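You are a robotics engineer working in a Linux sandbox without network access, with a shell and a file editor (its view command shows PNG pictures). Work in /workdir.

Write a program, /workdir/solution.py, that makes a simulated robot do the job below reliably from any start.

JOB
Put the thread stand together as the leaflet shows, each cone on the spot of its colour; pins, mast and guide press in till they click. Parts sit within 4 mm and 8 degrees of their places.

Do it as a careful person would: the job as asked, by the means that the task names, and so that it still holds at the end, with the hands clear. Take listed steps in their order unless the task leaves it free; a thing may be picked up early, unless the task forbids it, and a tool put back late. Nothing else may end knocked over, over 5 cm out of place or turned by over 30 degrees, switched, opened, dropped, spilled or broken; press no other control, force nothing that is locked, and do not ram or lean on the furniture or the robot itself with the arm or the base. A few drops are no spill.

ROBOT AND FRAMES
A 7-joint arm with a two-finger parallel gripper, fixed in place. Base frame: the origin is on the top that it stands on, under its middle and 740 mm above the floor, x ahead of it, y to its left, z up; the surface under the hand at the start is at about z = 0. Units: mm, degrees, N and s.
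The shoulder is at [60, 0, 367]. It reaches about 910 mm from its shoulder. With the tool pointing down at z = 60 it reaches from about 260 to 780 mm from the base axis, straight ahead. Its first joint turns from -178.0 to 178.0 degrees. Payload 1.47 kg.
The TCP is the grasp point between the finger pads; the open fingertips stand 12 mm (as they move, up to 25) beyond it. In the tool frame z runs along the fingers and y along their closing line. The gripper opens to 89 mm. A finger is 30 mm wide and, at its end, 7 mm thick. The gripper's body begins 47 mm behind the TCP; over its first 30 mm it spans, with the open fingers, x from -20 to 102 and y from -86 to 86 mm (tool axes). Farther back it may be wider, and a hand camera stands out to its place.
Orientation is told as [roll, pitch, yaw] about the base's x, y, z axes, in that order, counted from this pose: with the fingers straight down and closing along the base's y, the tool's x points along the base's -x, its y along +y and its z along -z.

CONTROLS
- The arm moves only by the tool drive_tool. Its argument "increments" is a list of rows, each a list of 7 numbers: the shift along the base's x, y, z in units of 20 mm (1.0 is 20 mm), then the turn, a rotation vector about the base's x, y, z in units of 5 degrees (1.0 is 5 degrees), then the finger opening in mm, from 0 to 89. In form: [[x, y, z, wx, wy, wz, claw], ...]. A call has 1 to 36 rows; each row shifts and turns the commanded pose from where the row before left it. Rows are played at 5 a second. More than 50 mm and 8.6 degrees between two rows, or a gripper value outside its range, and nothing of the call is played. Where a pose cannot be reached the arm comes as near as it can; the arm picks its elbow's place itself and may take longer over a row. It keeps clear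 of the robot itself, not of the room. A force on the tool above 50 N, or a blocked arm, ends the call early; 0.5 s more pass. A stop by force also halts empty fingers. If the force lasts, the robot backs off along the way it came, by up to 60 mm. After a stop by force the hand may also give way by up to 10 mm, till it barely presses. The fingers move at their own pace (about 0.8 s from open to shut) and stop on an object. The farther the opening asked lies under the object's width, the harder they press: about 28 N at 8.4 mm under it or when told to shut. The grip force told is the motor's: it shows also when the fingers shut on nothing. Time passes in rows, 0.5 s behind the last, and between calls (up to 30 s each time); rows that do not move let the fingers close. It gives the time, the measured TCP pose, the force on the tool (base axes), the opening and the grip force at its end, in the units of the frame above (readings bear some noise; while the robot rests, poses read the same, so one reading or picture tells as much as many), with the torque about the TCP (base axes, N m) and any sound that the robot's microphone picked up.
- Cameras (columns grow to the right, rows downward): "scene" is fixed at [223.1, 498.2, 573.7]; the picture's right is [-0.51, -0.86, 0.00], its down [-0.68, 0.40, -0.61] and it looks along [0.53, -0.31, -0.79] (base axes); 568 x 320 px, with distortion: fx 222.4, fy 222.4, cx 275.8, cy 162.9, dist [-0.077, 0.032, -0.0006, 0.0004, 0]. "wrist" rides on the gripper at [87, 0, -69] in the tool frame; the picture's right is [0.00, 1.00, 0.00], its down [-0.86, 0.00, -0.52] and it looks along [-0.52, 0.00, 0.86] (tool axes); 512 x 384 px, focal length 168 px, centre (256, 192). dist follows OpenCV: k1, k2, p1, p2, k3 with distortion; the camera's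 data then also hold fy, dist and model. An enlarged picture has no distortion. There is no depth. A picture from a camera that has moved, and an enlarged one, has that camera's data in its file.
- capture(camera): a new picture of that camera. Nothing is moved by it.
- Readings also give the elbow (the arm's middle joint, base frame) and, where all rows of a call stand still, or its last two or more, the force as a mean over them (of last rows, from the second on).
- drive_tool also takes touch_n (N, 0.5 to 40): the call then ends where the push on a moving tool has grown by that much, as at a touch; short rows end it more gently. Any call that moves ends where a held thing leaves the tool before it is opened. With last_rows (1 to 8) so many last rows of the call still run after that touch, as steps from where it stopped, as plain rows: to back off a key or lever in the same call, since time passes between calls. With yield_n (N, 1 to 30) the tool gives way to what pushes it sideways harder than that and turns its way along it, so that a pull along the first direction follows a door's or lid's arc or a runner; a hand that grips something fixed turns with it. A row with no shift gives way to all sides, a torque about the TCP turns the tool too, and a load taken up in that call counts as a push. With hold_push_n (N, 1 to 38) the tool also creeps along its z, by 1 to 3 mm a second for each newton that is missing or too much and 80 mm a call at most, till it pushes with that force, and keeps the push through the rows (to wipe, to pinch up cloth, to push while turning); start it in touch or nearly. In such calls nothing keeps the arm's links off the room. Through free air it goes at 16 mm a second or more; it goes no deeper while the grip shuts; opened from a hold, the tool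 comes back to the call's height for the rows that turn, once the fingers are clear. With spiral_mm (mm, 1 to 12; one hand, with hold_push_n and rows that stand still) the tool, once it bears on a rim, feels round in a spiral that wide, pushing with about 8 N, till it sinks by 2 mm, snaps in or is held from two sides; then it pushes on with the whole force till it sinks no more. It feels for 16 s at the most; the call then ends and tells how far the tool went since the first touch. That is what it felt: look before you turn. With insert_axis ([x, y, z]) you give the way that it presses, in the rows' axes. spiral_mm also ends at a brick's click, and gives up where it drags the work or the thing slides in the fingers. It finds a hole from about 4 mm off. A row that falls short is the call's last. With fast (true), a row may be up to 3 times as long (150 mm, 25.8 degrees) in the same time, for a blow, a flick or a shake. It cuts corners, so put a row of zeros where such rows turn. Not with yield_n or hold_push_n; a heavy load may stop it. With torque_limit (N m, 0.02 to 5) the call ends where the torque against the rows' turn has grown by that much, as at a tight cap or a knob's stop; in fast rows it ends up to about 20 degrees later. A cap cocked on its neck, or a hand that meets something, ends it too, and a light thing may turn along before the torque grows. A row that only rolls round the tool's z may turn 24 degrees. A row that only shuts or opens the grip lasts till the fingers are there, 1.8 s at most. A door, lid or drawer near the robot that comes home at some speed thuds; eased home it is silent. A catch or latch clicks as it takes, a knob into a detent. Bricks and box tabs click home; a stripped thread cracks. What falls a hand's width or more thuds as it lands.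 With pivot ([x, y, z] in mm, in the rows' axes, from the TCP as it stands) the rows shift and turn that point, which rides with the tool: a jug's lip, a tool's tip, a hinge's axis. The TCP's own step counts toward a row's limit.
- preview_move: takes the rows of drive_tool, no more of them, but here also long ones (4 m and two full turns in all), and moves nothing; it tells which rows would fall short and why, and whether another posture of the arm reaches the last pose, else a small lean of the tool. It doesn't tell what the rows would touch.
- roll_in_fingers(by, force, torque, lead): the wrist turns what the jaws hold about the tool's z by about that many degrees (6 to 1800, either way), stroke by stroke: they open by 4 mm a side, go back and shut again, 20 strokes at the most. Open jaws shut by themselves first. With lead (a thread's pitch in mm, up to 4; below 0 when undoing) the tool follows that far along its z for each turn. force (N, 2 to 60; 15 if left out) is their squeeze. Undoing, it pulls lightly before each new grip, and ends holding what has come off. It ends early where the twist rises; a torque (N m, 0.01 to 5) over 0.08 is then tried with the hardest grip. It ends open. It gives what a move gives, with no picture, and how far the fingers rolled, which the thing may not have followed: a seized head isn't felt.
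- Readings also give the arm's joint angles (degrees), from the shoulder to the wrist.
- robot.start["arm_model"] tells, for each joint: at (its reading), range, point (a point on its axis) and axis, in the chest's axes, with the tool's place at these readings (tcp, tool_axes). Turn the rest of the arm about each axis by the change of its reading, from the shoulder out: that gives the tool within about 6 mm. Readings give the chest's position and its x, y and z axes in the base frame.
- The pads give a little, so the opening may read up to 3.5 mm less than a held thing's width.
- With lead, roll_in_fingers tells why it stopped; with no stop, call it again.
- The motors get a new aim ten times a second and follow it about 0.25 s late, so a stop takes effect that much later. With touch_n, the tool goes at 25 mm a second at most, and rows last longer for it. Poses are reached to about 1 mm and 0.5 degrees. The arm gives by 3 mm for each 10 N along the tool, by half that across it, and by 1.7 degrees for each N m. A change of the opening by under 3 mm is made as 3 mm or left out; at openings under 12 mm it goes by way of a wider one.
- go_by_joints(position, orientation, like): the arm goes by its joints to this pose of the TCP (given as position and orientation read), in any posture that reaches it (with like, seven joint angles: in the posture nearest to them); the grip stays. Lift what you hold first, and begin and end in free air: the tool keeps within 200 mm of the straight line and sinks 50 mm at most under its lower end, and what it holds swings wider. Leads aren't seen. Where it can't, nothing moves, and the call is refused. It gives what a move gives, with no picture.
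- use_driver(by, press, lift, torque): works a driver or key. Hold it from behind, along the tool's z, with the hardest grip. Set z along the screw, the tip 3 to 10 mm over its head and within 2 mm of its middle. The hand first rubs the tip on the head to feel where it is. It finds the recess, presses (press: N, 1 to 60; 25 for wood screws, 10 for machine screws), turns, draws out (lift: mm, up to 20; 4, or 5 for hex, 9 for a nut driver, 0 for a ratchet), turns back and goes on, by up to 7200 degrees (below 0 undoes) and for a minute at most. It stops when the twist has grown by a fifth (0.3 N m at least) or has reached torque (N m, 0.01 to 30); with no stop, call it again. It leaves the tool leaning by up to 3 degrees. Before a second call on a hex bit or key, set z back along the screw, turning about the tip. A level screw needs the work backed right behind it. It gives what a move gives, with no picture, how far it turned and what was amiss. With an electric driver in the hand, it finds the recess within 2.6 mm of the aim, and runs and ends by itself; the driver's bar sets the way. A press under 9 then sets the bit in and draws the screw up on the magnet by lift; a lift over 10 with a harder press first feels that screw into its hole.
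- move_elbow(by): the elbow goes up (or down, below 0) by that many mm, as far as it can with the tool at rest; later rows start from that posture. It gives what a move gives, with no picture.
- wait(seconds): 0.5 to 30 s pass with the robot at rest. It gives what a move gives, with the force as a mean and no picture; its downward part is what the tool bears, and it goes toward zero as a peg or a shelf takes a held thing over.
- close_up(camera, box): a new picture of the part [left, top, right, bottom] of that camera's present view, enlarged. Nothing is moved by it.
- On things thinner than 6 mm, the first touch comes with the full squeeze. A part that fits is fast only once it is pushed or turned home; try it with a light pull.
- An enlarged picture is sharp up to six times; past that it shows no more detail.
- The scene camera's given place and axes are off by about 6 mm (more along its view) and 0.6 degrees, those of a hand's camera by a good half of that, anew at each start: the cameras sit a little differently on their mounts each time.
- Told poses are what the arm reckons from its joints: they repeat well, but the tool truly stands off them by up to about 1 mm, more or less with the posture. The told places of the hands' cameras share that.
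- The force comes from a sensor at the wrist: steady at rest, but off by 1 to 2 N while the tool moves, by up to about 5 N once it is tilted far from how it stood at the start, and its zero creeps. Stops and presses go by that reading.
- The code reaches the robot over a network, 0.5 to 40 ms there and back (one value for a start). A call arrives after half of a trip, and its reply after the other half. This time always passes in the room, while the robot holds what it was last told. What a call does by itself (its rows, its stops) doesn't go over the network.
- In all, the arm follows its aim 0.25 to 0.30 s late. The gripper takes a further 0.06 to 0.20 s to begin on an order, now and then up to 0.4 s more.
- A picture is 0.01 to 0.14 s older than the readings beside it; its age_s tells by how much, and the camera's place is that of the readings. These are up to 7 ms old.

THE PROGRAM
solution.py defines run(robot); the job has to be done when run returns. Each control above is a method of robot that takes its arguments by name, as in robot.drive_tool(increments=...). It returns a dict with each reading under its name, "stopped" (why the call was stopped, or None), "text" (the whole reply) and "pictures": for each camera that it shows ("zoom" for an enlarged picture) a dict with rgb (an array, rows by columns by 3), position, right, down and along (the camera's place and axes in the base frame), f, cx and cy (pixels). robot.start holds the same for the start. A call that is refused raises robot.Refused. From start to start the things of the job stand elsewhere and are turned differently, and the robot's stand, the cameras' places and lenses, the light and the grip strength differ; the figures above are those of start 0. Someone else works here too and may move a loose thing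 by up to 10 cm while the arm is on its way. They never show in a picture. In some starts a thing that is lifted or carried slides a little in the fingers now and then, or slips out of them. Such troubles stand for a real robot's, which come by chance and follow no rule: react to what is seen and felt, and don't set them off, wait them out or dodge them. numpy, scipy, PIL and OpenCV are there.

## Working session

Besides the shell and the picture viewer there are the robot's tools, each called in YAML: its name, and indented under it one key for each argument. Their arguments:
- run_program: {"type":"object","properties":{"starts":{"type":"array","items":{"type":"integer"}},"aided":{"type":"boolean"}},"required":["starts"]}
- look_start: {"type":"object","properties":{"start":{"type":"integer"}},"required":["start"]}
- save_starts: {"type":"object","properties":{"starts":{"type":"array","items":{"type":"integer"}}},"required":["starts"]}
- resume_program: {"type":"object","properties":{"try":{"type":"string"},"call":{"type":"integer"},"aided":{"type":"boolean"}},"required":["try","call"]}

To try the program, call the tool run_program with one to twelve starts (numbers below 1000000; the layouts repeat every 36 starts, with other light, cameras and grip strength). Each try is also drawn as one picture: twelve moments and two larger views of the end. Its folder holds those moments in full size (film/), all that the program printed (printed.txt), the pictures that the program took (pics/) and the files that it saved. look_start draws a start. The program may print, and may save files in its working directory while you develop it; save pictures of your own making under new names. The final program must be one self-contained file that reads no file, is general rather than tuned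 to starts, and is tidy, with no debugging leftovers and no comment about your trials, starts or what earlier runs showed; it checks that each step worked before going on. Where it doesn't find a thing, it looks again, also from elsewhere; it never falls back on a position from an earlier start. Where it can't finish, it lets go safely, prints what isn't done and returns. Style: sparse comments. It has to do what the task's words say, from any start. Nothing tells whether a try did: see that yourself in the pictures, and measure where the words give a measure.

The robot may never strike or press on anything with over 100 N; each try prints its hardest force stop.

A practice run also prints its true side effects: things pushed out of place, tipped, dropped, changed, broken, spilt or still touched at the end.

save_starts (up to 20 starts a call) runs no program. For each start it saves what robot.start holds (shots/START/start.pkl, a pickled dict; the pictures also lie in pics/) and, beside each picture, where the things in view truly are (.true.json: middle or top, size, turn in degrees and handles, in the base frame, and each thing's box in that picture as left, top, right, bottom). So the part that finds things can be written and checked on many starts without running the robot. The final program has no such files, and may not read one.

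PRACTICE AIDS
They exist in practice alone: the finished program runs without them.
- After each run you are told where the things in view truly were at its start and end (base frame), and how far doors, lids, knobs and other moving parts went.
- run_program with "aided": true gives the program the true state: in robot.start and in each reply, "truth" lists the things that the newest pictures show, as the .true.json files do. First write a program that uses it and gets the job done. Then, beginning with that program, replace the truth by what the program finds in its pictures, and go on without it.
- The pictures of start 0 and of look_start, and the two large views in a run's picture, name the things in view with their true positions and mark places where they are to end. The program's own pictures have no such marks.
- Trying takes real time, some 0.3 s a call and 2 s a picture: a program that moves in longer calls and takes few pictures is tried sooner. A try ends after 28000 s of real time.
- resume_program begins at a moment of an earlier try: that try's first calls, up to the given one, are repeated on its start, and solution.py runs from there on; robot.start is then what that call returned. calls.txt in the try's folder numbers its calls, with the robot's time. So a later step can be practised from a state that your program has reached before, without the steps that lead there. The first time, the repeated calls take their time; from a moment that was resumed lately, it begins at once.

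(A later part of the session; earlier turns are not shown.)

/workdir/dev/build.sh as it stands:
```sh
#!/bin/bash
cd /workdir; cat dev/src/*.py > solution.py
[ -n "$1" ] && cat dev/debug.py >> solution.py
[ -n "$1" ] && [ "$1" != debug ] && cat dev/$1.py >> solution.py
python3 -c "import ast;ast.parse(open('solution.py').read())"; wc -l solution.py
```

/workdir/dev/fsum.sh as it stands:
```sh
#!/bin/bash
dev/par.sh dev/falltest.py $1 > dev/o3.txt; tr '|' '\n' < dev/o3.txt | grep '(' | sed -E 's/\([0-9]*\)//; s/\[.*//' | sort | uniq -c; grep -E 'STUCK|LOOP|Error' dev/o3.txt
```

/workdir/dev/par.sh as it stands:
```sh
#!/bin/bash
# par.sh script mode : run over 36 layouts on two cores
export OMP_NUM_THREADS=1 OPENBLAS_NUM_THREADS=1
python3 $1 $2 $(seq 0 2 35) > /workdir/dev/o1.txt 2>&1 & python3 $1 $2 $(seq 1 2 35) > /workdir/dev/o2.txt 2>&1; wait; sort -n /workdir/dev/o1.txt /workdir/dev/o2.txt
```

```bash
cd /workdir; cat dev/src/4_eye.py dev/src/5_find.py
```

```text
# ---------------------------------------------------------------- pictures

CAMERA = shift(87, 0, -69) @ turn("y", -31.15) @ turn("z", 90)
LENS = 1.005
FULL_CONTRAST = {"red": 0.3, "blue": 0.4, "dark": 0.35, "hole": 0.3, "pale": 0.35, "any": 0.3, "mirror": 0.2}
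WEIGHT = {"mirror": 0.35}


def tone_of(rgb, tone):
    """How much the colours look like the tone, on a logarithmic scale."""
    r, g, b = np.moveaxis(np.log(rgb + 8), -1, 0)
    if tone == "red":
        return r - g
    if tone == "blue":
        return b - r
    if tone == "dark":
        return 0.5 * np.minimum(b - r, 0.1) - (r + g + b) / 3
    if tone == "hole":
        return -(r + g + b) / 3
    least = np.minimum(np.minimum(r, g), b)
    return least - 0.7 * (np.maximum(np.maximum(r, g), b) - least)


def lookup(image, pixels):
    flat = (pixels.reshape(-1, pixels.shape[-2], 2) - 0.5).astype(np.float32)
    values = cv2.remap(image, flat, None, cv2.INTER_LINEAR, borderMode=cv2.BORDER_REPLICATE)
    return values.reshape(pixels.shape[:-1] + image.shape[2:])


def blocks(piece, pose, eye, rays, margin, reach=1.0):
    """Which of the rays from the eye meet the piece, grown by the margin, within their reach."""
    planes = piece.planes @ inverse(pose)
    slope = rays @ planes[:, :3].T
    slope[abs(slope) < 1e-9] = 1e-9
    at = -(planes[:, :3] @ eye + planes[:, 3] - margin) / slope
    enter = np.where(slope < 0, at, 0).max(1)
    return enter < np.where(slope > 0, at, np.inf).min(1).clip(max=reach)


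class View:
    """A picture of the wrist camera, and the hand as it was in it."""

    def __init__(self, picture, tool, opening, mount):
        self.told = shift(*picture["position"])
        axes = np.c_[picture["right"], picture["down"], picture["along"]]
        self.told[:3, :3] = Rotation.from_matrix(axes).as_matrix()
        self.f, self.centre = LENS * picture["f"], np.array([picture["cx"], picture["cy"]], float)
        self.image = cv2.GaussianBlur(np.asarray(picture["rgb"], np.uint16) * 256, (0, 0), 0.7)
        self.size = np.array(self.image.shape[1::-1])
        self.tool, self.opening, self.mount = tool, int(opening), mount
        self.mask = self.before = None
        self.things = []

    @property
    def camera(self):
        return self.told @ self.mount

    def colours(self, pixels=None):
        return (self.image if pixels is None else lookup(self.image, pixels)).astype(np.float32) / 256

    def project(self, points, camera=None):
        p = apply(inverse(self.camera if camera is None else camera), points)
        return self.centre + self.f * p[..., :2] / np.maximum(p[..., 2:], 1.0)

    def scale(self, point):
        """Pixels per millimetre at the point."""
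        return self.f / max(apply(inverse(self.camera), point)[2], 20.0)

    def within(self, pixels, border=3):
        return ((pixels > border) & (pixels < self.size - border)).all(-1)

    def paint(self, image, corners, value):
        corners = corners[apply(inverse(self.camera), corners)[:, 2] > 10]
        if len(corners) > 2:
            pixels = np.clip(self.project(corners) - 0.5, -30000, 30000).round().astype(np.int32)
            cv2.fillConvexPoly(image, cv2.convexHull(pixels), value)

    def novelty(self):
        """How much each pixel differs from the earlier picture from this place, but for where parts stood then."""
        grid = np.dstack(np.meshgrid(*map(np.arange, self.size))) + 0.5
        rays = np.dstack([(grid - self.centre) / self.f, np.ones(grid.shape[:2])]) @ self.camera[:3, :3].T
        ground = self.camera[:3, 3] + rays * self.camera[2, 3] / np.maximum(-rays[..., 2:], 0.05)
        old, new = np.log(self.before.colours(self.before.project(ground)) + 8), np.log(self.colours() + 8)
        old += np.median(new - old, axis=(0, 1))
        near = np.ones((3, 3), np.uint8)
        change = np.maximum(new - cv2.dilate(old, near), cv2.erode(old, near) - new).max(2)
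        change[self.before.hand_mask() > 0] = 0
        for thing in self.before.things:
            if thing.kind in HEIGHT:
                self.paint(change, apply(thing.pose, part_skin(thing.kind)), 0)
        return np.clip(5 * change - 0.3, 0, 1)

    def hand_mask(self):
        if self.mask is None:
            mask = np.zeros(self.size[::-1], np.uint8)
            pieces = hand_shape(self.opening)
            for piece in pieces[:1] + pieces[6:]:
                self.paint(mask, apply(self.tool, piece.corners), 1)
            grow = self.f * (0.05 if np.allclose(self.mount, np.eye(4)) else 0.017)
            self.mask = (cv2.distanceTransform(1 - mask, cv2.DIST_L2, 3) < grow).astype(np.uint8)
        return self.mask

    def outline(self, thing, pose, others=()):
        """Visible points on the outlines of the thing's pieces: tone, points, outward normals, half width."""
        eye, found = self.camera[:3, 3], []
        for piece in thing.pieces:
            if piece.tone is None:
                continue
            pixels = self.project(apply(pose, piece.corners))
            hull = cv2.convexHull(pixels.astype(np.float32), returnPoints=False)[:, 0]
            sides = pixels[np.roll(hull, -1)] - pixels[hull]
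            lengths = np.linalg.norm(sides, axis=1) + 1e-9
            ends = np.cumsum(lengths)
            n = int(np.clip(ends[-1] / 3, 12, 90))
            along = (np.arange(n) + 0.5) * ends[-1] / n
            k = np.searchsorted(ends, along)
            share = (1 - (ends[k] - along) / lengths[k])[:, None]
            points = piece.corners[hull[k]] * (1 - share) + piece.corners[np.roll(hull, -1)[k]] * share
            normals = sides[k, ::-1] * (1, -1) / lengths[k, None]
            world = apply(pose, points)
            at = self.project(world)
            keep = self.within(at) & (lookup(self.hand_mask(), at) == 0)
            if not keep.any():
                continue
            beside = np.c_[(at + 1.5 * normals - self.centre) / self.f, np.ones(n)] @ self.camera[:3, :3].T
            for other in thing.pieces:
                if other is not piece and other.solid:
                    keep &= ~blocks(other, pose, eye, world - eye, -0.25)
                    if other.tone in (piece.tone, None) and piece.solid:
                        keep &= ~blocks(other, pose, eye, beside, 0.0, np.inf)
            for other in others:
                for block in other.pieces:
                    if block.solid:
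                        keep &= ~blocks(block, other.pose, eye, world - eye, 1.5 if other.kind in HEIGHT else -2.0)
            if keep.any():
                half = cv2.contourArea(pixels[hull].astype(np.float32)) / ends[-1]
                lying = piece.tone in ("mirror", "pale") and pose[2, 2] < 0.7
                found.append(("any" if lying else piece.tone, points[keep], normals[keep], half))
        return found

    def shows(self, thing, others):
        """Whether enough of the thing would be in sight to tell if it is there."""
        count = sum(len(points) for tone, points, *_ in self.outline(thing, thing.pose, others) if tone != "mirror")
        return count >= 35 and self.scale(thing.middle) > 0.33 and self.within(self.project(thing.middle))

    def contrast(self, tone, inside, outside):
        a, b = self.colours(inside), self.colours(outside)
        if tone in ("mirror", "any"):
            change = np.linalg.norm(np.log((a + 8) / (b + 8)), axis=-1) / 1.7 - 0.03
        else:
            change = tone_of(a, tone) - tone_of(b, tone)
        return np.clip(change / FULL_CONTRAST[tone], 0, 1)

    def edges(self, tone, pixels, normals, reach):
        """How far along each normal the nearest fitting edge lies, and how clear it is."""
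        steps = np.arange(-np.ceil(reach), np.ceil(reach) + 0.1, 0.5)
        at = pixels[:, None] + steps[:, None] * normals[:, None]
        n = normals[:, None]
        slope = np.linalg.norm(self.colours(at + 0.7 * n) - self.colours(at - 0.7 * n), axis=-1)
        clear = self.contrast(tone, at - 1.8 * n, at + 1.8 * n)
        peak = (slope[:, 1:-1] >= slope[:, :-2]) & (slope[:, 1:-1] >= slope[:, 2:])
        merit = (np.sqrt(slope) * clear * np.exp(-(steps / reach) ** 2))[:, 1:-1] * peak
        rows, k = np.arange(len(pixels)), merit.argmax(1) + 1
        a, b, c = slope[rows, k - 1], slope[rows, k], slope[rows, k + 1]
        return steps[k] + 0.25 * np.clip((c - a) / np.maximum(2 * b - a - c, 1e-6), -1, 1), clear[rows, k] * peak[rows, k - 1]


def pose_slopes(pose_of, values):
    """The pose at the values, and at a small step in each of them."""
    return np.array([pose_of(values)] + [pose_of(values + step) for step in 0.01 * np.eye(len(values))])


def match(thing, views, spread, frame=None, others=(), whole=False):
    """Fits the thing's outlines to the views. Returns its pose and the share of the outline that was seen.

    spread tells how far it may be off: three shifts and three turns in the frame.
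    With whole, a few clear edges don't make up for outlines that are missing.
    """
    frame = shift(*thing.middle) if frame is None else frame
    free = np.flatnonzero(spread)
    start = inverse(frame) @ thing.pose

    def pose_of(values):
        change = np.zeros(6)
        change[free] = values * np.asarray(spread)[free]
        return frame @ nudge(change) @ start

    values = np.zeros(len(free))
    random = np.random.default_rng(0)
    for width, count in ((1.0, 1500), (0.3, 600), (0.1, 300)):
        tries = np.vstack([np.zeros(len(free)), random.normal(size=(count, len(free))) * width])
        poses = pose_slopes(pose_of, values)
        scores, total = np.zeros(len(tries)), 1e-9
        for view in views:
            probe = max(1.5, 0.3 * width * max(spread[:3]) * view.scale(thing.middle))
            for tone, points, normals, half in view.outline(thing, poses[0], others):
                points, normals = points[::2], normals[::2]
                at = view.project(apply(poses, points))
                moved = at[0] + np.tensordot(tries, (at[1:] - at[0]) * 100, 1)
                weight = WEIGHT.get(tone, 1)
                scores += weight * view.contrast(tone, moved - min(probe, half) * normals, moved + probe * normals).sum(1)
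                total += weight * len(points)
        values = values + tries[np.argmax(scores / total - 0.01 * ((values + tries) ** 2).sum(1))]
    for reach in (1.6, 1.0, 0.6, 0.6):
        poses = pose_slopes(pose_of, values)
        terms = [term for view in views for term in edge_terms(view, thing, poses, [view.camera] * len(poses), reach, others)]
        if not terms:
            return thing.pose, 0.0
        slopes, misses, weights, tones = map(np.concatenate, zip(*terms))
        change, misses = robust_step(slopes, misses, weights, values)
        values = values + change
    hits = weights * (abs(misses) < 1.5)
    sure = tones != "mirror"
    seen = hits[sure].sum() / max(sure.sum(), 20)
    if whole:
        shares = [hits[tones == tone].mean() / WEIGHT.get(tone, 1) for tone in set(tones) - {"any", "hole"}]
        seen = min(seen, np.mean(shares or 1))
    return pose_of(values), seen


def edge_terms(view, thing, poses, cameras, reach, others=()):
    """For each outline: slopes and misses (in units of the expected error), weights and tones."""
    scale = view.scale(apply(poses[0], (0, 0, HEIGHT.get(thing.kind, 0) / 2)))
    error = 0.45 + 0.12 * scale
    for tone, points, normals, _ in view.outline(thing, poses[0], others):
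        at = np.array([view.project(apply(pose, points), camera) for pose, camera in zip(poses, cameras)])
        misses, clear = view.edges(tone, at[0], normals, 1.5 + reach * (1 + scale))
        slopes = ((at[1:] - at[0]) * normals).sum(-1).T * 100
        weights = np.clip(2 * clear - 0.3, 0, 1) * WEIGHT.get(tone, 1)
        yield slopes / error, misses / error, weights, np.full(len(points), tone)


def robust_step(slopes, misses, weights, values):
    """Least squares that shrugs off stray edges and keeps the values near zero."""
    change = np.zeros(len(values))
    for soft in (6, 4, 2.5, 1.5, 1.2, 1.2):
        w = 0.1 * weights / (1 + ((misses - slopes @ change) / soft) ** 2) ** 2
        change = np.linalg.solve(slopes.T @ (slopes * w[:, None]) + np.eye(len(values)), slopes.T @ (w * misses) - values)
    return change, misses - slopes @ change


def calibrate(base, views, mount):
    """Finds how the camera sits on the hand, from views of the base from several sides."""
    spread = np.array([3, 3, 5, 0.4, 0.4, 0.4, 10, 10, 0.15, 0, 0, 5])
    start, values = base.pose, np.zeros(12)

    def base_of(v):
        return start @ nudge(v[6:] * spread[6:])

    def mount_of(v):
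        return nudge(v[:6] * spread[:6])

    for reach in (8, 5, 3, 1.5, 1.0, 0.6):
        mount[:] = mount_of(values)
        poses, mounts = pose_slopes(base_of, values), pose_slopes(mount_of, values)
        terms = [term for view in views for term in edge_terms(view, base, poses, view.told @ mounts, reach)]
        slopes, misses, weights, _ = map(np.concatenate, zip(*terms))
        change, misses = robust_step(slopes / max(1, reach / 2), misses / max(1, reach / 2), weights, values)
        values = values + change
    mount[:], base.pose = mount_of(values), base_of(values)
    return (weights * (abs(misses) < 1.5)).mean()


# ---------------------------------------------------------------- finding

CELL = 3.0


def leaflet_points(xs, ups):
    return np.array([(x, 0.51 * up, max(up, 0)) for x in xs for up in ups])


# Per kind: a tone, how wide its patches are at most (0: any width; -1: it is absent), and points in them.
SIGNS = {
    "leaflet": [("pale", 0, leaflet_points(range(-200, 201, 50), (9,))),
                ("pale", -1, leaflet_points(range(-200, 201, 50), (-24,))),
                ("pale", 0, leaflet_points((-200, 200), (24, 48))),
                ("pale", -1, leaflet_points((-222, 222), (24, 48)))],
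    "base": [*[(colour, 90, ring(22, BASE_TOP, x, 6)) for colour, x in SPOT_X.items()],
             ("pale", 130, box((0,), (-40, -22, 22, 40), (BASE_TOP,)))],
    "board": [*[("pale", 22, box((x,), (0,), (24, 104))) for x in (-60, 0)],
              ("dark", 24, box((60,), (-7, 7), (26,))), ("pale", 45, box((60,), (0,), (212,)))],
    "holder": [("dark", 75, axis_points(12, 24, 36)), ("dark", 75, ring(22, 2, n=8))],
    "guide": [("dark", 45, box((-5, 5), (-6, 6), (12,))),
              ("pale", 14, box((-57, -44, -31, -20, 20, 31, 44, 57), (0,), (17.4,)))],
    "pin": [("new", 22, axis_points(*range(4, 95, 11)))],
    "mast": [("new", 36, axis_points(*range(26, 203, 19))), ("dark", 24, axis_points(16))],
    **{colour: [(colour, 75, axis_points(12, 30, 48, 66, 84)), (colour, 75, ring(16, 12, n=4))] for colour in SPOT_X},
}
# The tilts at which a part may have come to rest: on the table, and on the base or the board.
TILTS = {"pin": ((92, 78, 60, 40, 20, 0), (92, 45, 20, 0)),
         "mast": ((90, 83, 97, 70, 110, 50, 130, 30, 150, 12, 168), (90, 0, 18, 34, 50, 68)),
         "holder": ((0, 111, 180, 25), (0, 111)), "guide": ((0, 90, 180), (0, 90)),
         **{colour: ((0, 95.5, 80, 110, 22), (0, 95.5)) for colour in SPOT_X}}
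# The tilts at which a thing rests without leaning on anything.
STEADY = {"holder": (0, 111, 180), "guide": (0, 90, 180), "red": (0, 95.5), "blue": (0, 95.5),
          "base": (0,), "board": (0,), "leaflet": (0,)}


def best_first(scored):
    return sorted(scored, key=lambda one: -one[0])


def rests(kind, fallen):
    if not fallen or kind not in TILTS:
        return [np.eye(4)]
    return [shift(z=level) @ tilted(kind, tilt) for level, tilts in zip((0, BASE_TOP), TILTS[kind]) for tilt in tilts]


class Chart:
    """What the views show at each place of a level field, at any height."""

    def __init__(self, views, known, middle=(330, 0), reach=(660, 860)):
        self.views, self.known = views, known
        self.corner = np.subtract(middle[:2], reach)
        self.size = tuple(int(2 * r / CELL) for r in reach)
        self.pictures, self.layers = {}, {}

    def standing_out(self, view, tone, width, free):
        """How clearly, from 0 to 1, each pixel belongs to a patch of the tone."""
        if tone == "new":
            pale = self.standing_out(view, "pale", width, free)
            return pale if view.before is None else 0.15 * pale + view.novelty() * (0.5 + 0.35 * pale)
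        level = tone_of(view.colours(), tone)
        if width <= 0:
            usual = np.median(tone_of(np.array([other.image[::16, ::16] / 256 for other in self.views]), tone))
            level = np.clip(2 * (level - usual) - 0.7, 0, 1)
            return level if width == 0 else 1 - level
        if tone == "dark" and free.any():
            level[free == 0] = np.median(level[free > 0][::7])
        size = int(width * view.f / view.camera[2, 3]) | 1
        smooth = cv2.GaussianBlur(level, (0, 0), max(0.5, size / 40))
        ground = cv2.morphologyEx(smooth, cv2.MORPH_OPEN, np.ones((size, size), np.uint8), borderType=cv2.BORDER_REFLECT)
        return np.clip((smooth - ground) / FULL_CONTRAST[tone] / 2 - 0.15, 0, 1)

    def picture(self, view, tone, width, raised):
        """The patches and the free pixels: those that neither the hand nor a known thing fills."""
        key = (view, tone, width, raised)
        if key not in self.pictures:
            free = 1 - view.hand_mask()
            for thing in self.known:
                for piece in thing.pieces:
                    if not raised or thing.kind not in ("base", "board") or piece.tone == tone:
                        view.paint(free, apply(thing.pose, piece.corners), 0)
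            free = cv2.erode(free, np.ones((5, 5), np.uint8))
            patches = self.standing_out(view, tone, width, free) * free
            self.pictures[key] = (255 * np.dstack([patches, free])).astype(np.uint8)
        return self.pictures[key]

    def layer(self, tone, width, height):
        if (tone, width, height) not in self.layers:
            sums = np.zeros((*self.size[::-1], 2), np.float32)
            plane = np.array([[CELL, 0, self.corner[0]], [0, CELL, self.corner[1]], [0, 0, height], [0, 0, 1]])
            for view in self.views:
                lens = np.array([[view.f, 0, view.centre[0] - 0.5], [0, view.f, view.centre[1] - 0.5], [0, 0, 1]])
                sums += cv2.warpPerspective(self.picture(view, tone, width, height > BASE_TOP),
                                            lens @ inverse(view.camera)[:3] @ plane, self.size,
                                            flags=cv2.INTER_LINEAR | cv2.WARP_INVERSE_MAP)
            self.layers[tone, width, height] = sums[..., 0] / (sums[..., 1] + 180)
        return self.layers[tone, width, height]

    def scores(self, signs, pose):
        """How well the signs show, for the pose shifted to each place."""
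        total = 0
        for tone, width, points in signs:
            some = 0
            for x, y, z in apply(pose, points):
                some = some + np.roll(self.layer(tone, width, 4 * round(z / 4)), (-round(y / CELL), -round(x / CELL)), (0, 1))
            total = total + np.sqrt(some / len(points))
        return (total / len(signs)) ** 2

    def peaks(self, signs, rest, count, sweep=360):
        """The best few poses, with their scores, for a thing that rests like this but for a turn within the sweep."""
        points = apply(rest, np.vstack([sign[2] for sign in signs]))
        rest = shift(*-points[:, :2].mean(0)) @ rest
        span = np.ptp(points[:, :2], axis=0).max()
        yaws = np.linspace(0, sweep, int(span * sweep / 720) + 1, endpoint=False)
        best, best_yaw = np.zeros((2, *self.size[::-1]), np.float32)
        for yaw in yaws:
            scores = self.scores(signs, turn("z", yaw) @ rest)
            best_yaw[scores > best] = yaw
            best = np.maximum(best, scores)
        best = cv2.GaussianBlur(best, (0, 0), 1.0)
        found = []
        for _ in range(count):
            j, i = np.unravel_index(best.argmax(), best.shape)
            found.append((best[j, i], shift(*self.corner + CELL * np.array([i, j])) @ turn("z", best_yaw[j, i]) @ rest))
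            cv2.circle(best, (int(i), int(j)), int(max(40, span / 3) / CELL), 0, -1)
        return found


def views_of(thing, views, count=6):
    """The views that show the thing largest."""
    showing = [view for view in views if view.within(view.project(thing.middle), -10)]
    return sorted(showing, key=lambda view: -view.scale(thing.middle))[:count]


def twins(kind, pose):
    """The pose, and the one that looks much like it."""
    if kind == "pin":
        return [pose, pose @ shift(z=HEIGHT[kind]) @ turn("y", 180)]
    if kind in TAPERED and abs(pose[2, 2]) < 0.5:
        middle = Thing(kind, pose).middle
        return [pose, shift(*middle) @ turn("z", 180) @ shift(*-middle) @ pose]
    return [pose, pose @ turn("z", 90)] if kind == "mast" else [pose]


def candidates(thing, chart, ways, riders=(), hints=(), guesses=()):
    """Poses that the thing may have, each with the share of its outline that shows, best first.

    Hints are seats that it may be standing in; guesses are poses from other views.
    """
    kind = thing.kind
    peaks = best_first(peak for way in ways for peak in chart.peaks(SIGNS[kind], way, 9 if riders else 4))
    starts, middles = [(peaks[0][0], pose) for pose in guesses], []
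    for score, pose in peaks:
        middle = Thing(kind, pose).middle
        crowd = sum(np.linalg.norm(middle - other) < 45 for other in middles)
        if score > max(0.15, 0.5 * peaks[0][0]) and crowd < 3 and len(middles) < 9:
            starts.append((score, pose))
            middles.append(middle)
    starts = [(0.6, pose, True) for pose in hints] + [(score, twin, False) for score, pose in starts for twin in twins(kind, pose)]
    found = []
    for score, pose, hinted in starts:
        guess, spin = Thing(kind, pose, riders), 0 if kind in ROUND else 3
        if hinted:
            frame, spread = pose, (1.5, 1.5, 4, 5, 5, spin)
        elif np.isclose(pose[2, 2], np.cos(np.radians(STEADY.get(kind, ()))), atol=1e-3).any():
            frame, spread = shift(*guess.middle), (8, 8, 0, 0, 0, spin if abs(pose[2, 2]) > 0.99 else 5)
        else:
            frame, spread = pose @ shift(z=HEIGHT[kind] / 2), (3, 3, 6, 4, 4, spin)
        pose, seen = match(guess, views_of(guess, chart.views), spread, frame, chart.known, whole=kind in RODS)
        doubt = sum(apart(pose, place) < 15 for place in thing.missed_at)
        found.append((seen * score ** 0.5 - 0.2 * doubt, seen, pose))
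    return [one[1:] for one in best_first(found)]


def propped(kind, chart):
    """The best fit for a part that may lean on something at any angle, with the share of its outline that shows."""
    starts, fits = [], []
    for tilt, pitch, yaw in product(range(0, 181, 20), (0, -14, 14) if kind == "guide" else (0,), range(0, 360, 90)):
        rest = resting(kind, turn("z", yaw) @ turn("y", pitch) @ tilted(kind, tilt))
        starts.append(best_first(chart.peaks(SIGNS[kind], shift(z=level) @ rest, 1, 90)[0] for level in (0, BASE_TOP))[0])
    for _, pose in best_first(starts)[:40]:
        for size in (2, 1):
            spread = size * np.array([2, 2, 2, 4, 4, 0 if kind in ROUND else 2])
            pose, seen = match(Thing(kind, pose), chart.views, spread, pose @ shift(z=HEIGHT[kind] / 2), chart.known)
        fits.append((seen, pose))
    return best_first(fits)[0]
```

```bash
cd /workdir; sed -n 1,310p dev/src/6_job.py
```

```text
# ---------------------------------------------------------------- getting about and looking

# Rounds of a search: radius, height, yaw against the bearing, and the bearings.
SURVEYS = ((340, 380, 90, np.arange(-112.0, 113, 28)), (470, 340, 90, np.arange(-98.0, 99, 28)))
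SURVEY_BOXES = ((110, 0, 322, 159), (110, 90, 322, 249), (300, 0, 512, 159), (300, 90, 512, 249))
WATCHED = ("base", "holder", "red", "blue", "guide")


class Scout:
    """Knows where the things are, and moves the hand among them."""

    def __init__(self, robot):
        self.robot = robot
        self.arm, self.hand = Arm(robot.start), Hand(robot)
        self.mount = np.eye(4)
        self.things = [Thing("stand", np.eye(4))] + [
            Thing(kind) for kind in ("base", "leaflet", "wall", "red", "blue", "board", "pin", "pin", "mast",
                                     "holder", "holder", "guide")]
        self.base, self.board, leaflet, wall = (self.all(kind)[0] for kind in ("base", "board", "leaflet", "wall"))
        wall.carrier, wall.seat = leaflet, np.eye(4)
        for part, x in zip(self.all("pin") + self.all("mast"), (-60, 0, 60)):
            part.carrier, part.seat = self.board, shift(x, 0, 9)
        self.planner = Planner(self.arm, self.things)
        self.first_views, self.views, self.doubted = {}, [], set()
        self.calibrations = 0

    def all(self, kind):
        return [t for t in self.things if t.kind == kind]

    def riders(self, carrier):
        return [t for t in self.things if t.carrier is carrier]

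    def place(self, thing, pose):
        thing.pose = pose
        for rider in self.riders(thing):
            rider.pose = None if pose is None else pose @ rider.seat

    def forget(self, thing):
        if thing.pose is None:
            return
        if thing.carrier is not None:
            thing.hints = [(thing.carrier, thing.seat)]
        if thing.carrier is self.board:
            self.forget(self.board)
        thing.was, thing.carrier = thing.pose if thing.pose is not None else self.board.was, None
        self.place(thing, None)

    def lost(self):
        return [t for t in self.things if t.pose is None and t.carrier is None]

    def take_posture(self):
        hand, arm = self.hand, self.arm
        hand.follow(line(hand.pose, shift(z=max(0, 400 - hand.pose[2, 3])) @ hand.pose))
        here = arm.polar(hand.pose)
        inward = here.copy()
        inward[1] = np.clip(here[1], 330, 380)
        hand.follow(arm.sweep(here, inward))
        goal = arm.pose([here[0], 340, 410, 90, 0, 0])
        if not hand.change_posture(goal, arm.solve(goal[None])[0][0]):
            raise Setback("the arm cannot take up its working posture")

    def tidy_posture(self):
        """Brings the elbow back up when it has wandered, if there is room for that."""
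        hand = self.hand
        joints, spare = self.arm.solve(hand.pose[None])
        now = np.array(hand.reply["joint angles"])
        elbow = self.arm.chain(np.array([now, joints[0]]))[0][:, 3]
        astray = np.linalg.norm(elbow[0] - elbow[1]) > 50 or abs(now[2]) > 45
        if astray and spare[0] > 3 and self.planner.room(hand.pose[None], hand.opening, self.planner.others())[0] > 45:
            hand.change_posture(hand.pose, joints[0])

    def travel(self, goal, wary=True):
        """Goes to the goal by a free way; when wary, it looks round before it comes down."""
        hand = self.hand
        opening = hand.opening if hand.held is None else hand.width
        legs = self.planner.route(hand.pose, goal, opening, hand.held, hand.hold)
        if legs is None or not hand.possible(np.concatenate(legs)):
            raise NoWay("there is no free way")
        up, across, down = legs
        hand.follow(up)
        hand.follow(across)
        if hand.held is None:
            self.tidy_posture()
        if wary:
            hand.rest()
            if self.audit([self.picture(0, 0, *self.frame_size())]):
                raise Setback("something has been moved")
        hand.follow(down)

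    def frame_size(self):
        return np.array(self.robot.start["pictures"]["wrist"]["rgb"].shape[1::-1])

    def picture(self, *box):
        reply = self.robot.close_up(camera="wrist", box=[int(v) for v in box])
        return View(reply["pictures"]["zoom"], self.hand.pose, self.hand.width, self.mount)

    def look(self, points, margin):
        """An enlarged picture that holds the points with a margin (mm) around them."""
        self.hand.rest()
        camera, size = self.robot.start["pictures"]["wrist"], self.frame_size()
        p = apply(inverse(self.hand.pose @ CAMERA @ self.mount), np.atleast_2d(points))
        depth = np.maximum(p[:, 2:], 20)
        at = (camera["cx"], camera["cy"]) + camera["f"] * p[:, :2] / depth
        low = np.clip((at - camera["f"] * margin / depth).min(0), 0, size)
        high = np.clip((at + camera["f"] * margin / depth).max(0), 0, size)
        span = np.clip(4 * np.ceil(((high - low) * (1, 4 / 3)).max() / 4), 88, size[0]) * np.array([1, 0.75])
        corner = np.clip((low + high - span) // 2, 0, size - span)
        return self.picture(*corner, *(corner + span))

    def look_at(self, thing, margin):
        return self.look(apply(thing.pose, part_skin(thing.kind)), margin)

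    def look_round(self, thing, distance, margin):
        """Pictures of the thing from up to three sides."""
        angles = np.array(list(product(range(0, 360, 15), (0, -15, 15, -30, 30, 45))))
        poses = np.array([shift(*thing.middle) @ aimed(*a) @ shift(z=-distance) for a in angles])
        things = self.planner.others(self.hand.held)
        costs = self.planner.price(poses, self.hand.opening, things) + abs(angles[:, 1]) / 30
        costs += 0.2 * np.maximum(0, 35 - self.planner.room(poses, self.hand.opening, things))
        chosen = []
        while len(chosen) < 3 and np.isfinite(costs.min()):
            best = costs.argmin()
            chosen.append(poses[best])
            costs += 10 * np.maximum(0, 1 - abs(wrap(angles[:, 0] - angles[best, 0])) / 110)
        views = []
        for pose in sorted(chosen, key=lambda pose: -self.arm.polar(pose)[3]):
            with suppress(NoWay):
                self.travel(pose, wary=False)
                views.append(self.look_at(thing, margin))
        return views

    def sight(self, thing, spread, margin=12):
        """Looks at the thing from here and brings its pose up to date."""
        view, others = self.look_at(thing, margin), self.planner.others(thing)
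        pose, seen = match(thing, [view], spread, others=others)
        if seen > (0.35 if thing.upright else 0.25):
            self.place(thing, pose)
        elif view.shows(thing, others) and (thing.kind not in RODS or seen < 0.15):
            thing.missed_at.append(thing.pose)
            raise Lost(thing)

    def audit(self, views):
        """Forgets the loose things that the views should show and don't; True if there are any."""
        gone = []
        for thing in self.planner.others(self.hand.held, *self.doubted):
            if thing.kind in WATCHED and thing.carrier is None:
                others = self.planner.others(thing)
                shown = [view for view in views_of(thing, views) if view.shows(thing, others)]
                if shown and match(thing, shown, (2, 2, 0, 0, 0, 2), others=others)[1] < 0.3:
                    gone.append(thing)
        for thing in gone:
            self.doubted.add(thing)
            self.forget(thing)
        return bool(gone)

    def survey(self, radius, height, yaw, bearings):
        views = []
        here = self.arm.polar(self.hand.pose)[0]
        for around in sorted(bearings, reverse=bool(here > np.mean(bearings))):
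            with suppress(NoWay):
                self.travel(self.arm.pose([around, radius, height, yaw, 15, 0]), wary=False)
                self.hand.rest()
                for box in SURVEY_BOXES:
                    views.append(self.picture(*box))
                    first = self.first_views.setdefault((radius, around, box), views[-1])
                    views[-1].before = None if first is views[-1] else first
        return views

    def locate(self):
        """Looks for what is lost: near its last place first, then all round, then from elsewhere."""
        rounds = list(SURVEYS)
        last = [bearing(t.was[:3, 3] - self.arm.hub) for t in self.lost() if t.was is not None]
        if last:
            *station, bearings = rounds.pop(0)
            near = abs(bearings - np.clip(last[0], -97, 97)) < 43
            rounds[:0] = (*station, bearings[near]), (*station, bearings[~near])
        views = []
        while self.lost():
            if not rounds:
                raise Unfinished(f"the {NAMES[self.lost()[0].kind]} cannot be found")
            views += self.survey(*rounds.pop(0))
            if not self.calibrations and not self.calibrate_roughly(views):
                continue
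            self.audit(views)
            for thing in self.lost():
                if not rounds:
                    thing.missed_at.clear()
                self.identify(thing, views, not rounds)
            self.views = views
        for view in self.first_views.values():
            view.things = view.things or [Thing(t.kind, t.pose) for t in self.planner.others()]

    def identify(self, thing, views, last_chance):
        riders = self.riders(thing)
        hints = [carrier.pose @ seat for carrier, seat in thing.hints if carrier.pose is not None]
        chart = Chart(views, self.planner.others())
        allowance = 0.1 if last_chance else 0.0
        for fallen in (False, True) if thing.was is None else (True,):
            ways = rests(thing.kind, fallen)
            for seen, pose in candidates(thing, chart, ways, riders, hints)[:3]:
                standing = abs(pose[2, 3]) < 0.01
                if standing and seen > (0.44 - allowance if thing is self.board else 0.5):
                    return self.place(thing, pose)
                strayed = 0 if thing.was is None else np.linalg.norm((pose - thing.was)[:2, 3])
                if thing.kind in HEIGHT and seen > 0.25 - allowance + max(0, strayed - 300) / 1000:
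                    seen, pose = self.examine(thing, pose, ways, hints)
                    if seen > 0.4:
                        return self.place(thing, pose)
        # A board that has given up parts has little left to be told by.
        if thing is self.board and len(riders) < 2:
            self.place(thing, thing.was)

    def examine(self, thing, pose, ways, hints):
        """Makes out from close by how a fallen part lies."""
        seen = 0.0
        for _ in range(2):
            guess = Thing(thing.kind, pose)
            try:
                thing.pose = pose
                views = self.look_round(thing, 100 + HEIGHT[thing.kind] / 3, 30)
            finally:
                thing.pose = None
            if not views:
                break
            chart = Chart(views, self.planner.others(), guess.middle, (150, 150))
            near = [hint for hint in hints if apart(hint, pose) < 30]
            seen, pose = candidates(thing, chart, ways, hints=near, guesses=[pose])[0]
            if seen < 0.6 and thing.kind not in RODS:
                seen, pose = best_first([(seen + 0.05, pose), propped(thing.kind, chart)])[0]
            if seen < 0.4 or np.linalg.norm(Thing(thing.kind, pose).middle - guess.middle) < 25:
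                break
        grounded = resting(thing.kind, pose)
        return seen, grounded if grounded[2, 3] > pose[2, 3] else pose

    def calibrate_roughly(self, views):
        self.base.pose = Chart(views, self.planner.others()).peaks(SIGNS["base"], np.eye(4), 1)[0][1]
        if calibrate(self.base, views_of(self.base, views, 20), self.mount) < 0.5:
            self.base.pose, self.mount[:] = None, np.eye(4)
            return False
        for view in views:
            view.mask = None
        self.calibrations = 1
        return True

    def calibrate_closely(self):
        close, mount = self.look_round(self.base, 130, 15), self.mount.copy()
        calibrate(self.base, views_of(self.base, self.views, 20) + close, self.mount)
        if match(self.base, close, (1, 1, 0, 0, 0, 1))[1] < 0.5:
            self.mount[:] = mount
            raise Lost(self.base)
        self.calibrations = 2
        feet = [apply(t.pose, part_skin(t.kind)) for t in self.things if t.kind not in ("wall", "stand")]
        self.planner.table = ConvexHull(np.vstack([*feet, ring(128, 0)])[:, :2]).equations


# ---------------------------------------------------------------- the job

NAMES = {"pin": "spool pin", "mast": "mast", "holder": "cone holder", "red": "red cone", "blue": "blue cone",
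         "guide": "thread guide", "base": "base", "board": "parts board", "leaflet": "leaflet"}
SEAT_Z = {"pin": BASE_TOP - PEG, "mast": BASE_TOP - PEG, "holder": BASE_TOP, "red": 25.8, "blue": 25.8, "guide": 195.2}
CLICKING = ("pin", "mast", "guide")
SLIDES = (0, 15, 30)
SWINGS = (0, -3, 3, -6, 6, -9, 9, -13, 13)
# Where the mouth of a seat is felt for: across and along the fingers' closing line.
SEARCH = ((0, 0), (2, 0), (-2, 0), (0, 2), (0, -2), (4, 0), (-4, 0), (6.5, 0), (-6.5, 0))


class Job(Scout):
    def push(self, depth, limit):
        """Pushes down by small steps, giving way sideways, till the depth, the force or a click.

        Then it takes back what the arm has only bent by. Returns how deep it got.
        """
        hand = self.hand
        hand.rest()
        zero, start = hand.force, hand.pose[:3, 3]
        force, sent, given, stride, anchor = np.zeros(3), np.zeros(3), np.zeros(2), 0.8, start[:2]
        leeway = 6 if hand.held is not None and hand.held.kind in RODS else 14
        for _ in range(int(depth + 1.2 * limit) + 12):
            here, across = hand.pose[:2, 3], np.hypot(*force[:2])
            side, down = 0.7 * (anchor - here), np.clip((limit - force[2]) / 4, 0.6, 1.4)
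            if force[2] > 1.2 and across > max(0.7, 0.12 * force[2]):
                stride = 0.5 * stride if given @ force[:2] < 0 else min(1.3 * stride, 0.9)
                side = given = force[:2] / across * np.clip(0.13 * across, stride, 1.5)
                anchor, down = here, 0.4
            move = np.append(np.clip(side, -1.5, 1.5), -down)
            if not hand.step(move):
                return start[2] - hand.pose[2, 3]
            force, sent = hand.force - zero, sent + move
            moved = hand.pose[:3, 3] - start
            if hand.clicked or force[2] >= limit or -moved[2] > depth or np.hypot(*moved[:2]) > leeway:
                break
        if np.linalg.norm(force) > 2:
            hand.step(moved - sent)
        return -moved[2]

    def sight_base(self):
        self.sight(self.base, (4, 4, 0, 0, 0, 2))

    def sight_loose(self, part, error):
        self.sight(part, (error, error, 0, 0, 0, 0 if part.kind in ROUND and part.upright else error), 2.5 * error + 5)

    def sight_held(self, swings=(0,)):
        """Measures how the part has slid or swung in the fingers."""
        hand, part, grasp = self.hand, self.hand.held, self.hand.grasp
        contact = hand.pose @ shift(z=grasp.reach) @ turn("y", -grasp.lean)
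        slides, along = ((0,), 1) if grasp.sideways else (SLIDES, 7)
        starts = [contact @ turn("y", swing) @ inverse(contact) @ hand.pose @ hand.usual_hold @ shift(z=-slide)
                  for swing, slide in product(swings, slides)]
        view = self.look(apply(np.array(starts), part_skin(part.kind)).reshape(-1, 3), 10)
```

```bash
cd /workdir; sed -n 311,610p dev/src/6_job.py
```

```text
        roll = 0.8 if part.kind in TAPERED else 0.5 if grasp.sideways else 0.25

        def best_fit(poses, swing):
            spread = (0.6, 0.35, along, roll, swing, 0 if part.kind in ROUND else 0.4)
            fits = [match(Thing(part.kind, pose), [view], spread, contact, self.planner.others(part)) for pose in poses]
            return max(fits, key=lambda fit: fit[1] - 0.003 * apart(fit[0], part.pose))

        pose, seen = best_fit(starts, 1.3)
        if seen < 0.6 and not grasp.sideways:
            swung = best_fit([pose, part.pose], 6)
            if swung[1] > seen + 0.08:
                pose, seen = swung
        if seen > 0.4:
            part.pose, hand.hold = pose, inverse(hand.pose) @ pose

    def feel_held(self, seat):
        """Finds the lower end of a rod that is held from the side, by standing it on the base beside its hole."""
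        hand, part = self.hand, self.hand.held
        goal = self.holding_pose(seat)
        beside = shift(*-22 * goal[:2, 2] / np.hypot(*goal[:2, 2]), PEG + 35) @ goal
        hand.clicked = False
        touched = hand.feel(beside) and self.push(48, 4) < 48
        if touched:
            part.pose = shift(z=BASE_TOP - part.pose[2, 3]) @ part.pose
            hand.hold = hand.usual_hold = inverse(hand.pose) @ part.pose
            self.sight_held(SWINGS)
            hand.usual_hold = hand.hold
        hand.feel(shift(z=25) @ hand.pose, 20, 5)
        return touched and hand.feel(shift(z=PEG + 25) @ self.holding_pose(seat))

    def holding_pose(self, seat):
        """The tool pose near the present one that brings the held part to the seat."""
        hand = self.hand
        spin = bearing((inverse(seat) @ hand.pose @ hand.hold)[:3, 0])
        if hand.held.kind not in ROUND:
            spin = 180 * round(spin / 180)
        return seat @ turn("z", spin) @ inverse(hand.hold)

    def plan(self, part, seat):
        """A grasp with which the part can be brought to the seat, or else to a free place on the table."""
        hand, planner = self.hand, self.planner
        for direct in (True, False):
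            placings = partial(planner.seatings, part, seat=seat) if direct else \
                partial(planner.layings, part, spots=planner.free_spots(part))
            for grasp, above in planner.transfers(part, placings, direct)[:20]:
                pick = part.pose @ grasp.come
                way = planner.route(hand.pose, pick @ shift(z=-STANDOFF), opening_for(part))
                back = way and planner.route(shift(z=LIFT) @ pick, above, LOOSE[part.kind], part, inverse(grasp.hold))
                if back and hand.possible(np.concatenate([*way, line(way[-1][-1], pick), *back])):
                    return grasp
        return None

    def shove(self, part):
        """Pushes a part that the fingers can't get round to where there is more room."""
        hand = self.hand
        for first, last in self.planner.shoves(part)[:6]:
            with suppress(NoWay):
                hand.grip(0)
                self.travel(first @ shift(z=-40))
                if hand.feel(first, 4, 3):
                    hand.feel(last, 7, 4)
                    hand.feel(line(hand.pose, first, 3)[1], 10)
                hand.feel(hand.pose @ shift(z=-40), 10, 5)
                return

    def take(self, part, seat):
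        hand = self.hand
        hand.grip(opening_for(part))
        for _ in range(4):
            grasp, planned = self.plan(part, seat), part.pose
            if grasp is None:
                if part.carrier is None:
                    self.shove(part)
                raise Lost(part)
            self.travel(part.pose @ grasp.come @ shift(z=-STANDOFF))
            self.sight_loose(part, 6)
            if apart(planned, part.pose) < 7 and np.linalg.norm(step_between(planned, part.pose)[1]) < 6:
                break
        for back in (STANDOFF / 2, 0):
            if not hand.feel(part.pose @ grasp.come @ shift(z=-back), 5, 5):
                hand.feel(hand.pose @ shift(z=-30), 20, 5)
                raise Lost(part)
            if back:
                self.sight_loose(part, 2)
        hand.settle(part.pose @ grasp.come)
        hand.grip(0)
        low, high = WIDTH[handle(part)]
        if not low < hand.width < high:
            hand.grip(opening_for(part))
            hand.feel(hand.pose @ shift(z=-STANDOFF), 8, 5)
            raise Lost(part)
        if part.kind == "mast" and (hand.width > 14) != (grasp.spin % 180 == 0):
            grasp = Grasp(grasp.height, grasp.spin + 90, grasp.lean, grasp.reach, grasp.cost)
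        part.hints = [(part.carrier, part.seat)] if part.carrier is not None else []
        part.carrier, part.fast = None, False
        hand.held, hand.grasp = part, grasp
        hand.hold = hand.usual_hold = inverse(grasp.hold)
        way_out = part.pose[:3, 2] if part.upright else np.array([0, 0, 1])
        hand.feel(shift(*LIFT * way_out) @ hand.pose, 20, 5)

    def carry(self, poses, costs, above):
        """Brings the held part above the best of the places that can be reached; None if there is none."""
        yaw = self.arm.polar(self.hand.pose)[3]
        costs = costs + [abs(self.arm.polar(pose)[3] - yaw) / 400 for pose in poses]
        for i in np.argsort(costs)[:min(12, np.isfinite(costs).sum())]:
            with suppress(NoWay):
                self.travel(shift(z=above) @ poses[i])
                return poses[i]

    def set_down(self, seat=None):
        """Leaves the held part on a free place of the table."""
        hand, part = self.hand, self.hand.held
        goal = self.carry(*self.planner.stagings(part, inverse(hand.hold), seat))
        if goal is None:
            raise NoWay("there is no place to set it down")
        hand.feel(shift(z=-2) @ goal, 3, 3)
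        self.release()
        part.hints = []
        self.forget(part)

    def put(self, offset):
        """Lowers the held part on the seat under it; False if it won't go on."""
        hand, part = self.hand, self.hand.held
        stroke = STROKE[part.kind]
        if hand.grasp.sideways and not self.feel_held(self.base.pose @ offset):
            return False
        for gap in (8, 5):
            self.sight_base()
            self.sight_held()
            goal = self.holding_pose(self.base.pose @ offset)
            if not hand.feel(shift(z=stroke + gap) @ goal):
                hand.feel(shift(z=20) @ hand.pose, 20, 5)
                return False
        for across in SEARCH:
            aim = turn("z", bearing(goal[:3, 1]) + 90)[:3, :2] @ across
            hand.settle(shift(*aim[:2], stroke + 4) @ goal, hand.hold[:3, 3])
            if self.lower(part, offset[2, 3]):
                part.carrier, part.seat, part.fast = self.base, offset, hand.clicked
                return True
            hand.feel(shift(z=stroke + 4) @ goal, 10)
            self.sight_held()
            goal = self.holding_pose(self.base.pose @ offset)
        hand.feel(shift(z=20) @ hand.pose, 20, 5)
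        return False

    def lower(self, part, height):
        """Feels the part into the mouth of its seat and on to the end; False if it sticks on the way."""
        hand, stroke = self.hand, STROKE[part.kind]

        def left():
            return part.pose[2, 3] - height

        hand.clicked, gap = False, left() - stroke
        if self.push(gap + 7, 9) < gap + (1.5 if part.kind in CLICKING else 3.5):
            return False
        for _ in range(5):
            if left() < 15 or hand.feel(shift(z=5 - left()) @ hand.pose, 3, 3):
                break
            self.push(8, 12)
        if not hand.clicked:
            self.push(left() + 5, 25 if part.kind in CLICKING else 5)
        near = 6.5 if part.kind in CLICKING else 3
        if not hand.clicked and left() > near:
            self.sight_held()
        return hand.clicked or left() < near

    def release(self):
        hand, part = self.hand, self.hand.held
        hand.held = None
        hand.grip(max(LOOSE[part.kind], hand.width + 12))
        back = np.array([hand.pose @ shift(z=-way) for way in np.linspace(30, STANDOFF, 6)])
        room = self.planner.room(back, hand.opening, self.planner.others(part), self.arm.solve(back)[0])
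        hand.feel(back[(np.minimum.accumulate(room[1:]) > min(5, room[0] - 1)).sum()], 6, 5)

    def press(self, part):
        """Presses on the part's top with the shut fingertips till it clicks."""
        hand = self.hand
        top = apply(part.pose, (0, 0, HEIGHT[part.kind]))
        angles = np.array(list(product(range(0, 360, 10), (0, -6, 6, -12))))
        poses = np.array([shift(*top) @ aimed(*a) @ shift(z=-fingertip(0)) for a in angles])
        things = self.planner.others(part)
        costs = np.maximum(self.planner.price(poses, 0, things), self.planner.price(shift(z=40) @ poses, hand.opening, things))
        costs += abs(angles[:, 1]) / 2
        costs += [np.linalg.norm(step_between(hand.pose, pose)[1]) / 150 for pose in poses]
        if not np.isfinite(costs.min()):
            raise NoWay("there is no room to press on it")
        goal = inverse(part.pose) @ poses[costs.argmin()]
        self.travel(shift(z=40) @ part.pose @ goal)
        self.sight_base()
        hand.grip(0)
        hand.feel(shift(z=8) @ part.pose @ goal)
        hand.settle(shift(z=8) @ part.pose @ goal, (0, 0, 25))
        hand.clicked = False
        self.push(12, 48)
        part.fast = hand.clicked
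        hand.feel(shift(z=40) @ part.pose @ goal, 10)
        hand.grip(LOOSE[part.kind])
        if not part.fast:
            raise Lost(part)

    def sits(self, part, pose, offset, high=3.5):
        """Whether the part, at that pose, is on the seat."""
        there = inverse(self.base.pose @ offset) @ pose
        askew = part.kind not in ROUND and abs(there[0, 0]) < np.cos(np.radians(7))
        return np.hypot(*there[:2, 3]) < 3 and -4 < there[2, 3] < high and there[2, 2] > np.cos(np.radians(6)) and not askew

    def inspect(self, part):
        self.sight_base()
        slack, lean = (0.5, 2.0) if part.kind in RODS else (1.5, 0.7)
        spread = (slack, slack, 0.5 if part.fast else 4, lean, lean, 0 if part.kind in ROUND else 2)
        pose, seen = match(part, [self.look_at(part, 10)], spread, part.pose, self.planner.others(part))
        if seen < 0.3 or not self.sits(part, pose, part.seat):
            raise Lost(part)

    def deliver(self, part, offset):
        seatings = self.planner.seatings(part, inverse(self.hand.hold), self.base.pose @ offset)
        return self.carry(*seatings) is not None and self.put(offset)

    def install(self, part, offset):
        hand, seat = self.hand, self.base.pose @ offset
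        found_on_seat = hand.held is None and part.carrier is None and \
            self.sits(part, part.pose, offset, 7 if part.kind in CLICKING else 3.5)
        if found_on_seat:
            part.carrier, part.seat, part.pose = self.base, offset, seat
            if part.fast or part.kind not in CLICKING:
                return
        if part.carrier is not self.base:
            if hand.held is None:
                self.take(part, seat)
            part.hints.append((self.base, offset))
            if not (hand.grasp.firm and any(self.deliver(part, offset) for _ in range(2))):
                self.set_down(seat)
                raise Setback(f"the {NAMES[part.kind]} does not go on")
            self.release()
            self.place(self.base, self.base.pose)
        if part.kind in CLICKING and not part.fast:
            self.press(part)
        self.inspect(part)

    def accomplish(self, step):
        """Puts on the step's first part; a cramped one waits for its fellow, which may be in its way."""
        self.doubted.clear()
        for attempt in range(12):
            self.planner.variety = 1.5 * max(0, attempt - 2)
            try:
                self.locate()
                if self.calibrations < 2:
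                    self.calibrate_closely()
                part = step[0][0]
                if part.kind in TAPERED and self.hand.held is None and self.planner.cramped(part):
                    step.reverse()
                part, x = step[0]
                return self.install(part, shift(x, 0, SEAT_Z[part.kind]))
            except Lost as lost:
                self.forget(lost.args[0])
                reason = f"the {NAMES[lost.args[0].kind]} is not where it should be"
            except Setback as setback:
                reason = str(setback)
        raise Unfinished(reason)

    def let_go(self):
        with suppress(Setback):
            if self.hand.held is not None:
                self.set_down()
        if self.hand.held is not None:
            with suppress(Setback):
                self.hand.feel(shift(z=-self.hand.pose[2, 3]) @ self.hand.pose, 3, 5)
                self.release()

    def run(self):
        spots, middle = SPOT_X.values(), (0,)
        steps = [list(zip(parts, places)) for parts, places in (
            (self.all("pin"), spots), (self.all("mast"), middle), (self.all("holder"), spots),
            ([self.all(colour)[0] for colour in SPOT_X], spots), (self.all("guide"), middle))]
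        try:
            self.take_posture()
            for step in steps:
                while step:
                    self.accomplish(step)
                    step.pop(0)
        except (Unfinished, Setback, self.robot.Refused) as trouble:
            self.let_go()
            undone = ", ".join(NAMES[part.kind] for step in steps for part, _ in step)
            print(f"Stopped: {trouble}. Not put on: {undone}.")
        else:
            print("The thread stand is together.")
        self.hand.feel(shift(z=60) @ self.hand.pose, 10, 5)


def run(robot):
    warnings.filterwarnings("ignore", "Gimbal lock")
    Job(robot).run()
```

```bash
cd /workdir; rm -rf dev/src_v6; cp -r dev/src dev/src_v6; dev/build.sh lay3; cat dev/laysum.sh; cat dev/sum.sh
```

```text
1929 solution.py
#!/bin/bash
for d in /workdir/runs/$1*; do echo "== $(basename $d): $(grep -v '^$' $d/printed.txt | head -3 | cut -c1-200 | tr '\n' ' ')"
awk '/^> LAY/{printf "\n %s%s:",$3,$4} /^> survey/{printf " S"} /^> examine/{printf " ex"} /^> shove/{printf " shove"} /^> set_down/{printf " down"} /^> press/{printf " press"} /thud/{printf " THUD"} /^!  install/{if($4!="laid")printf " [%s %s]",$3,$4} /^< plan/{printf " g(%s,%s)",int($3),$5} /^< put/{printf " put%s",substr($3,1,1)} /^> take/{if(t!="")printf " t%s",t} /^ fit.* err/{if(match($0,/\] tilt [0-9]+ dyaw/))t=substr($0,RSTART+7,RLENGTH-12)} END{print ""}' $d/log.txt | tail -n +2 | cut -c1-260; done
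#!/bin/bash
# brief of runs: troubles
for d in /workdir/runs/$1*; do echo "== $(basename $d) $(grep -c snap $d/log.txt) snaps: $(grep -v '^$' $d/printed.txt | head -2 | cut -c1-110 | tr '\n' ' ')"
grep -E '^!  (install|calib)|^> (forget|set_down|shove|make_room|press)|lower False|thud|left the tool|its limit' $d/log.txt | grep -v "^   #.*touch" | cut -c1-130 | head -${2:-8}; done
```

run_program:
  starts: [9]
  aided: true

```text
start 9: the program ran to its end; ended at 1018 s after 940 calls; force stops 0; side effects: none; picture: runs/032_start9/film.png
truly, at the start (base frame, mm): thread stand base middle [438.0, -150.0, 11.0], turned 48.0 degrees; cone holder middle [291.0, 23.0, 23.0], turned -173.0 degrees; red thread cone middle [625.0, -48.0, 50.0], turned 18.0 degrees; cone holder middle [361.0, -55.0, 23.0], turned -137.0 degrees; blue thread cone middle [499.0, 21.0, 50.0], turned 44.0 degrees; spool pin middle [364.0, 218.0, 57.0], turned -46.0 degrees; spool pin middle [406.0, 175.0, 57.0], turned -46.0 degrees; stand mast middle [448.0, 132.0, 111.0], turned -46.0 degrees; thread guide middle [630.0, -231.0, 11.0], turned -134.0 degrees; parts board middle [406.0, 175.0, 11.0], turned -46.0 degrees; leaflet middle [649.0, 159.0, 133.0], turned -46.0 degrees
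truly, at the end (base frame, mm): thread stand base middle [438.0, -150.0, 11.0], turned 48.0 degrees; cone holder middle [291.0, 23.0, 23.0], turned -173.0 degrees; red thread cone middle [395.0, -197.0, 76.0], turned 124.0 degrees; cone holder middle [394.0, -198.0, 44.0], turned 159.0 degrees; blue thread cone middle [499.0, 21.0, 50.0], turned 44.0 degrees; spool pin middle [406.0, 175.0, 57.0], turned -46.0 degrees; stand mast middle [438.0, -150.0, 110.0], turned -132.0 degrees; thread guide middle [438.0, -150.0, 206.0], turned -132.0 degrees; leaflet middle [649.0, 159.0, 133.0], turned -46.0 degrees; parts board middle [406.0, 175.0, 11.0], turned -46.0 degrees
pin ok; mast ok; holder ok; red ok; guide ok;
```

```bash
cd /workdir; dev/laysum.sh 032; export OMP_NUM_THREADS=1 OPENBLAS_NUM_THREADS=1; timeout 550 dev/fsum.sh fall:pin,mast 2>&1 | tail -8
```

```text
== 032_start9: pin ok; mast ok; holder ok; red ok; guide ok;  
 pin[112]: t0 g(75,90) down S ex t112 g(75,90) putT
 mast[80]: t0 g(180,-90) down S ex t80 g(180,-80) putT
 holder[35]: t0 g(29,-30) down S t0 g(31,-40) putT
 red[118]: t0 g(70,80) down S ex t119 g(70,70) down [Setback the] S t0 g(68,0) putT
 guide[90]: t0 shove S ex t0 g(12,0) putT
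      3  pi shove shove ok 
      2  pi shove stage ok 
     19  pi stage ok 
      1  pi stage stage stage stage stage LOOP 
2 | pi(10) ok | pi(9) stage stage stage stage stage LOOP | ma(1) stage ok | 16s
3 | pi(32) shove STUCK[142.0, 200.0] | pi(9) shove shove ok | ma(3) ok | 13s
6 | pi(13) ok | pi(7) shove STUCK[165.0, 165.0] | ma(3) stage ok | 6s
27 | pi(20) stage ok | pi(3) STUCK[450.0, -23.0] | ma(4) stage ok | 10s
```

```bash
cd /workdir; dev/build.sh debug
```

```text
1877 solution.py
```

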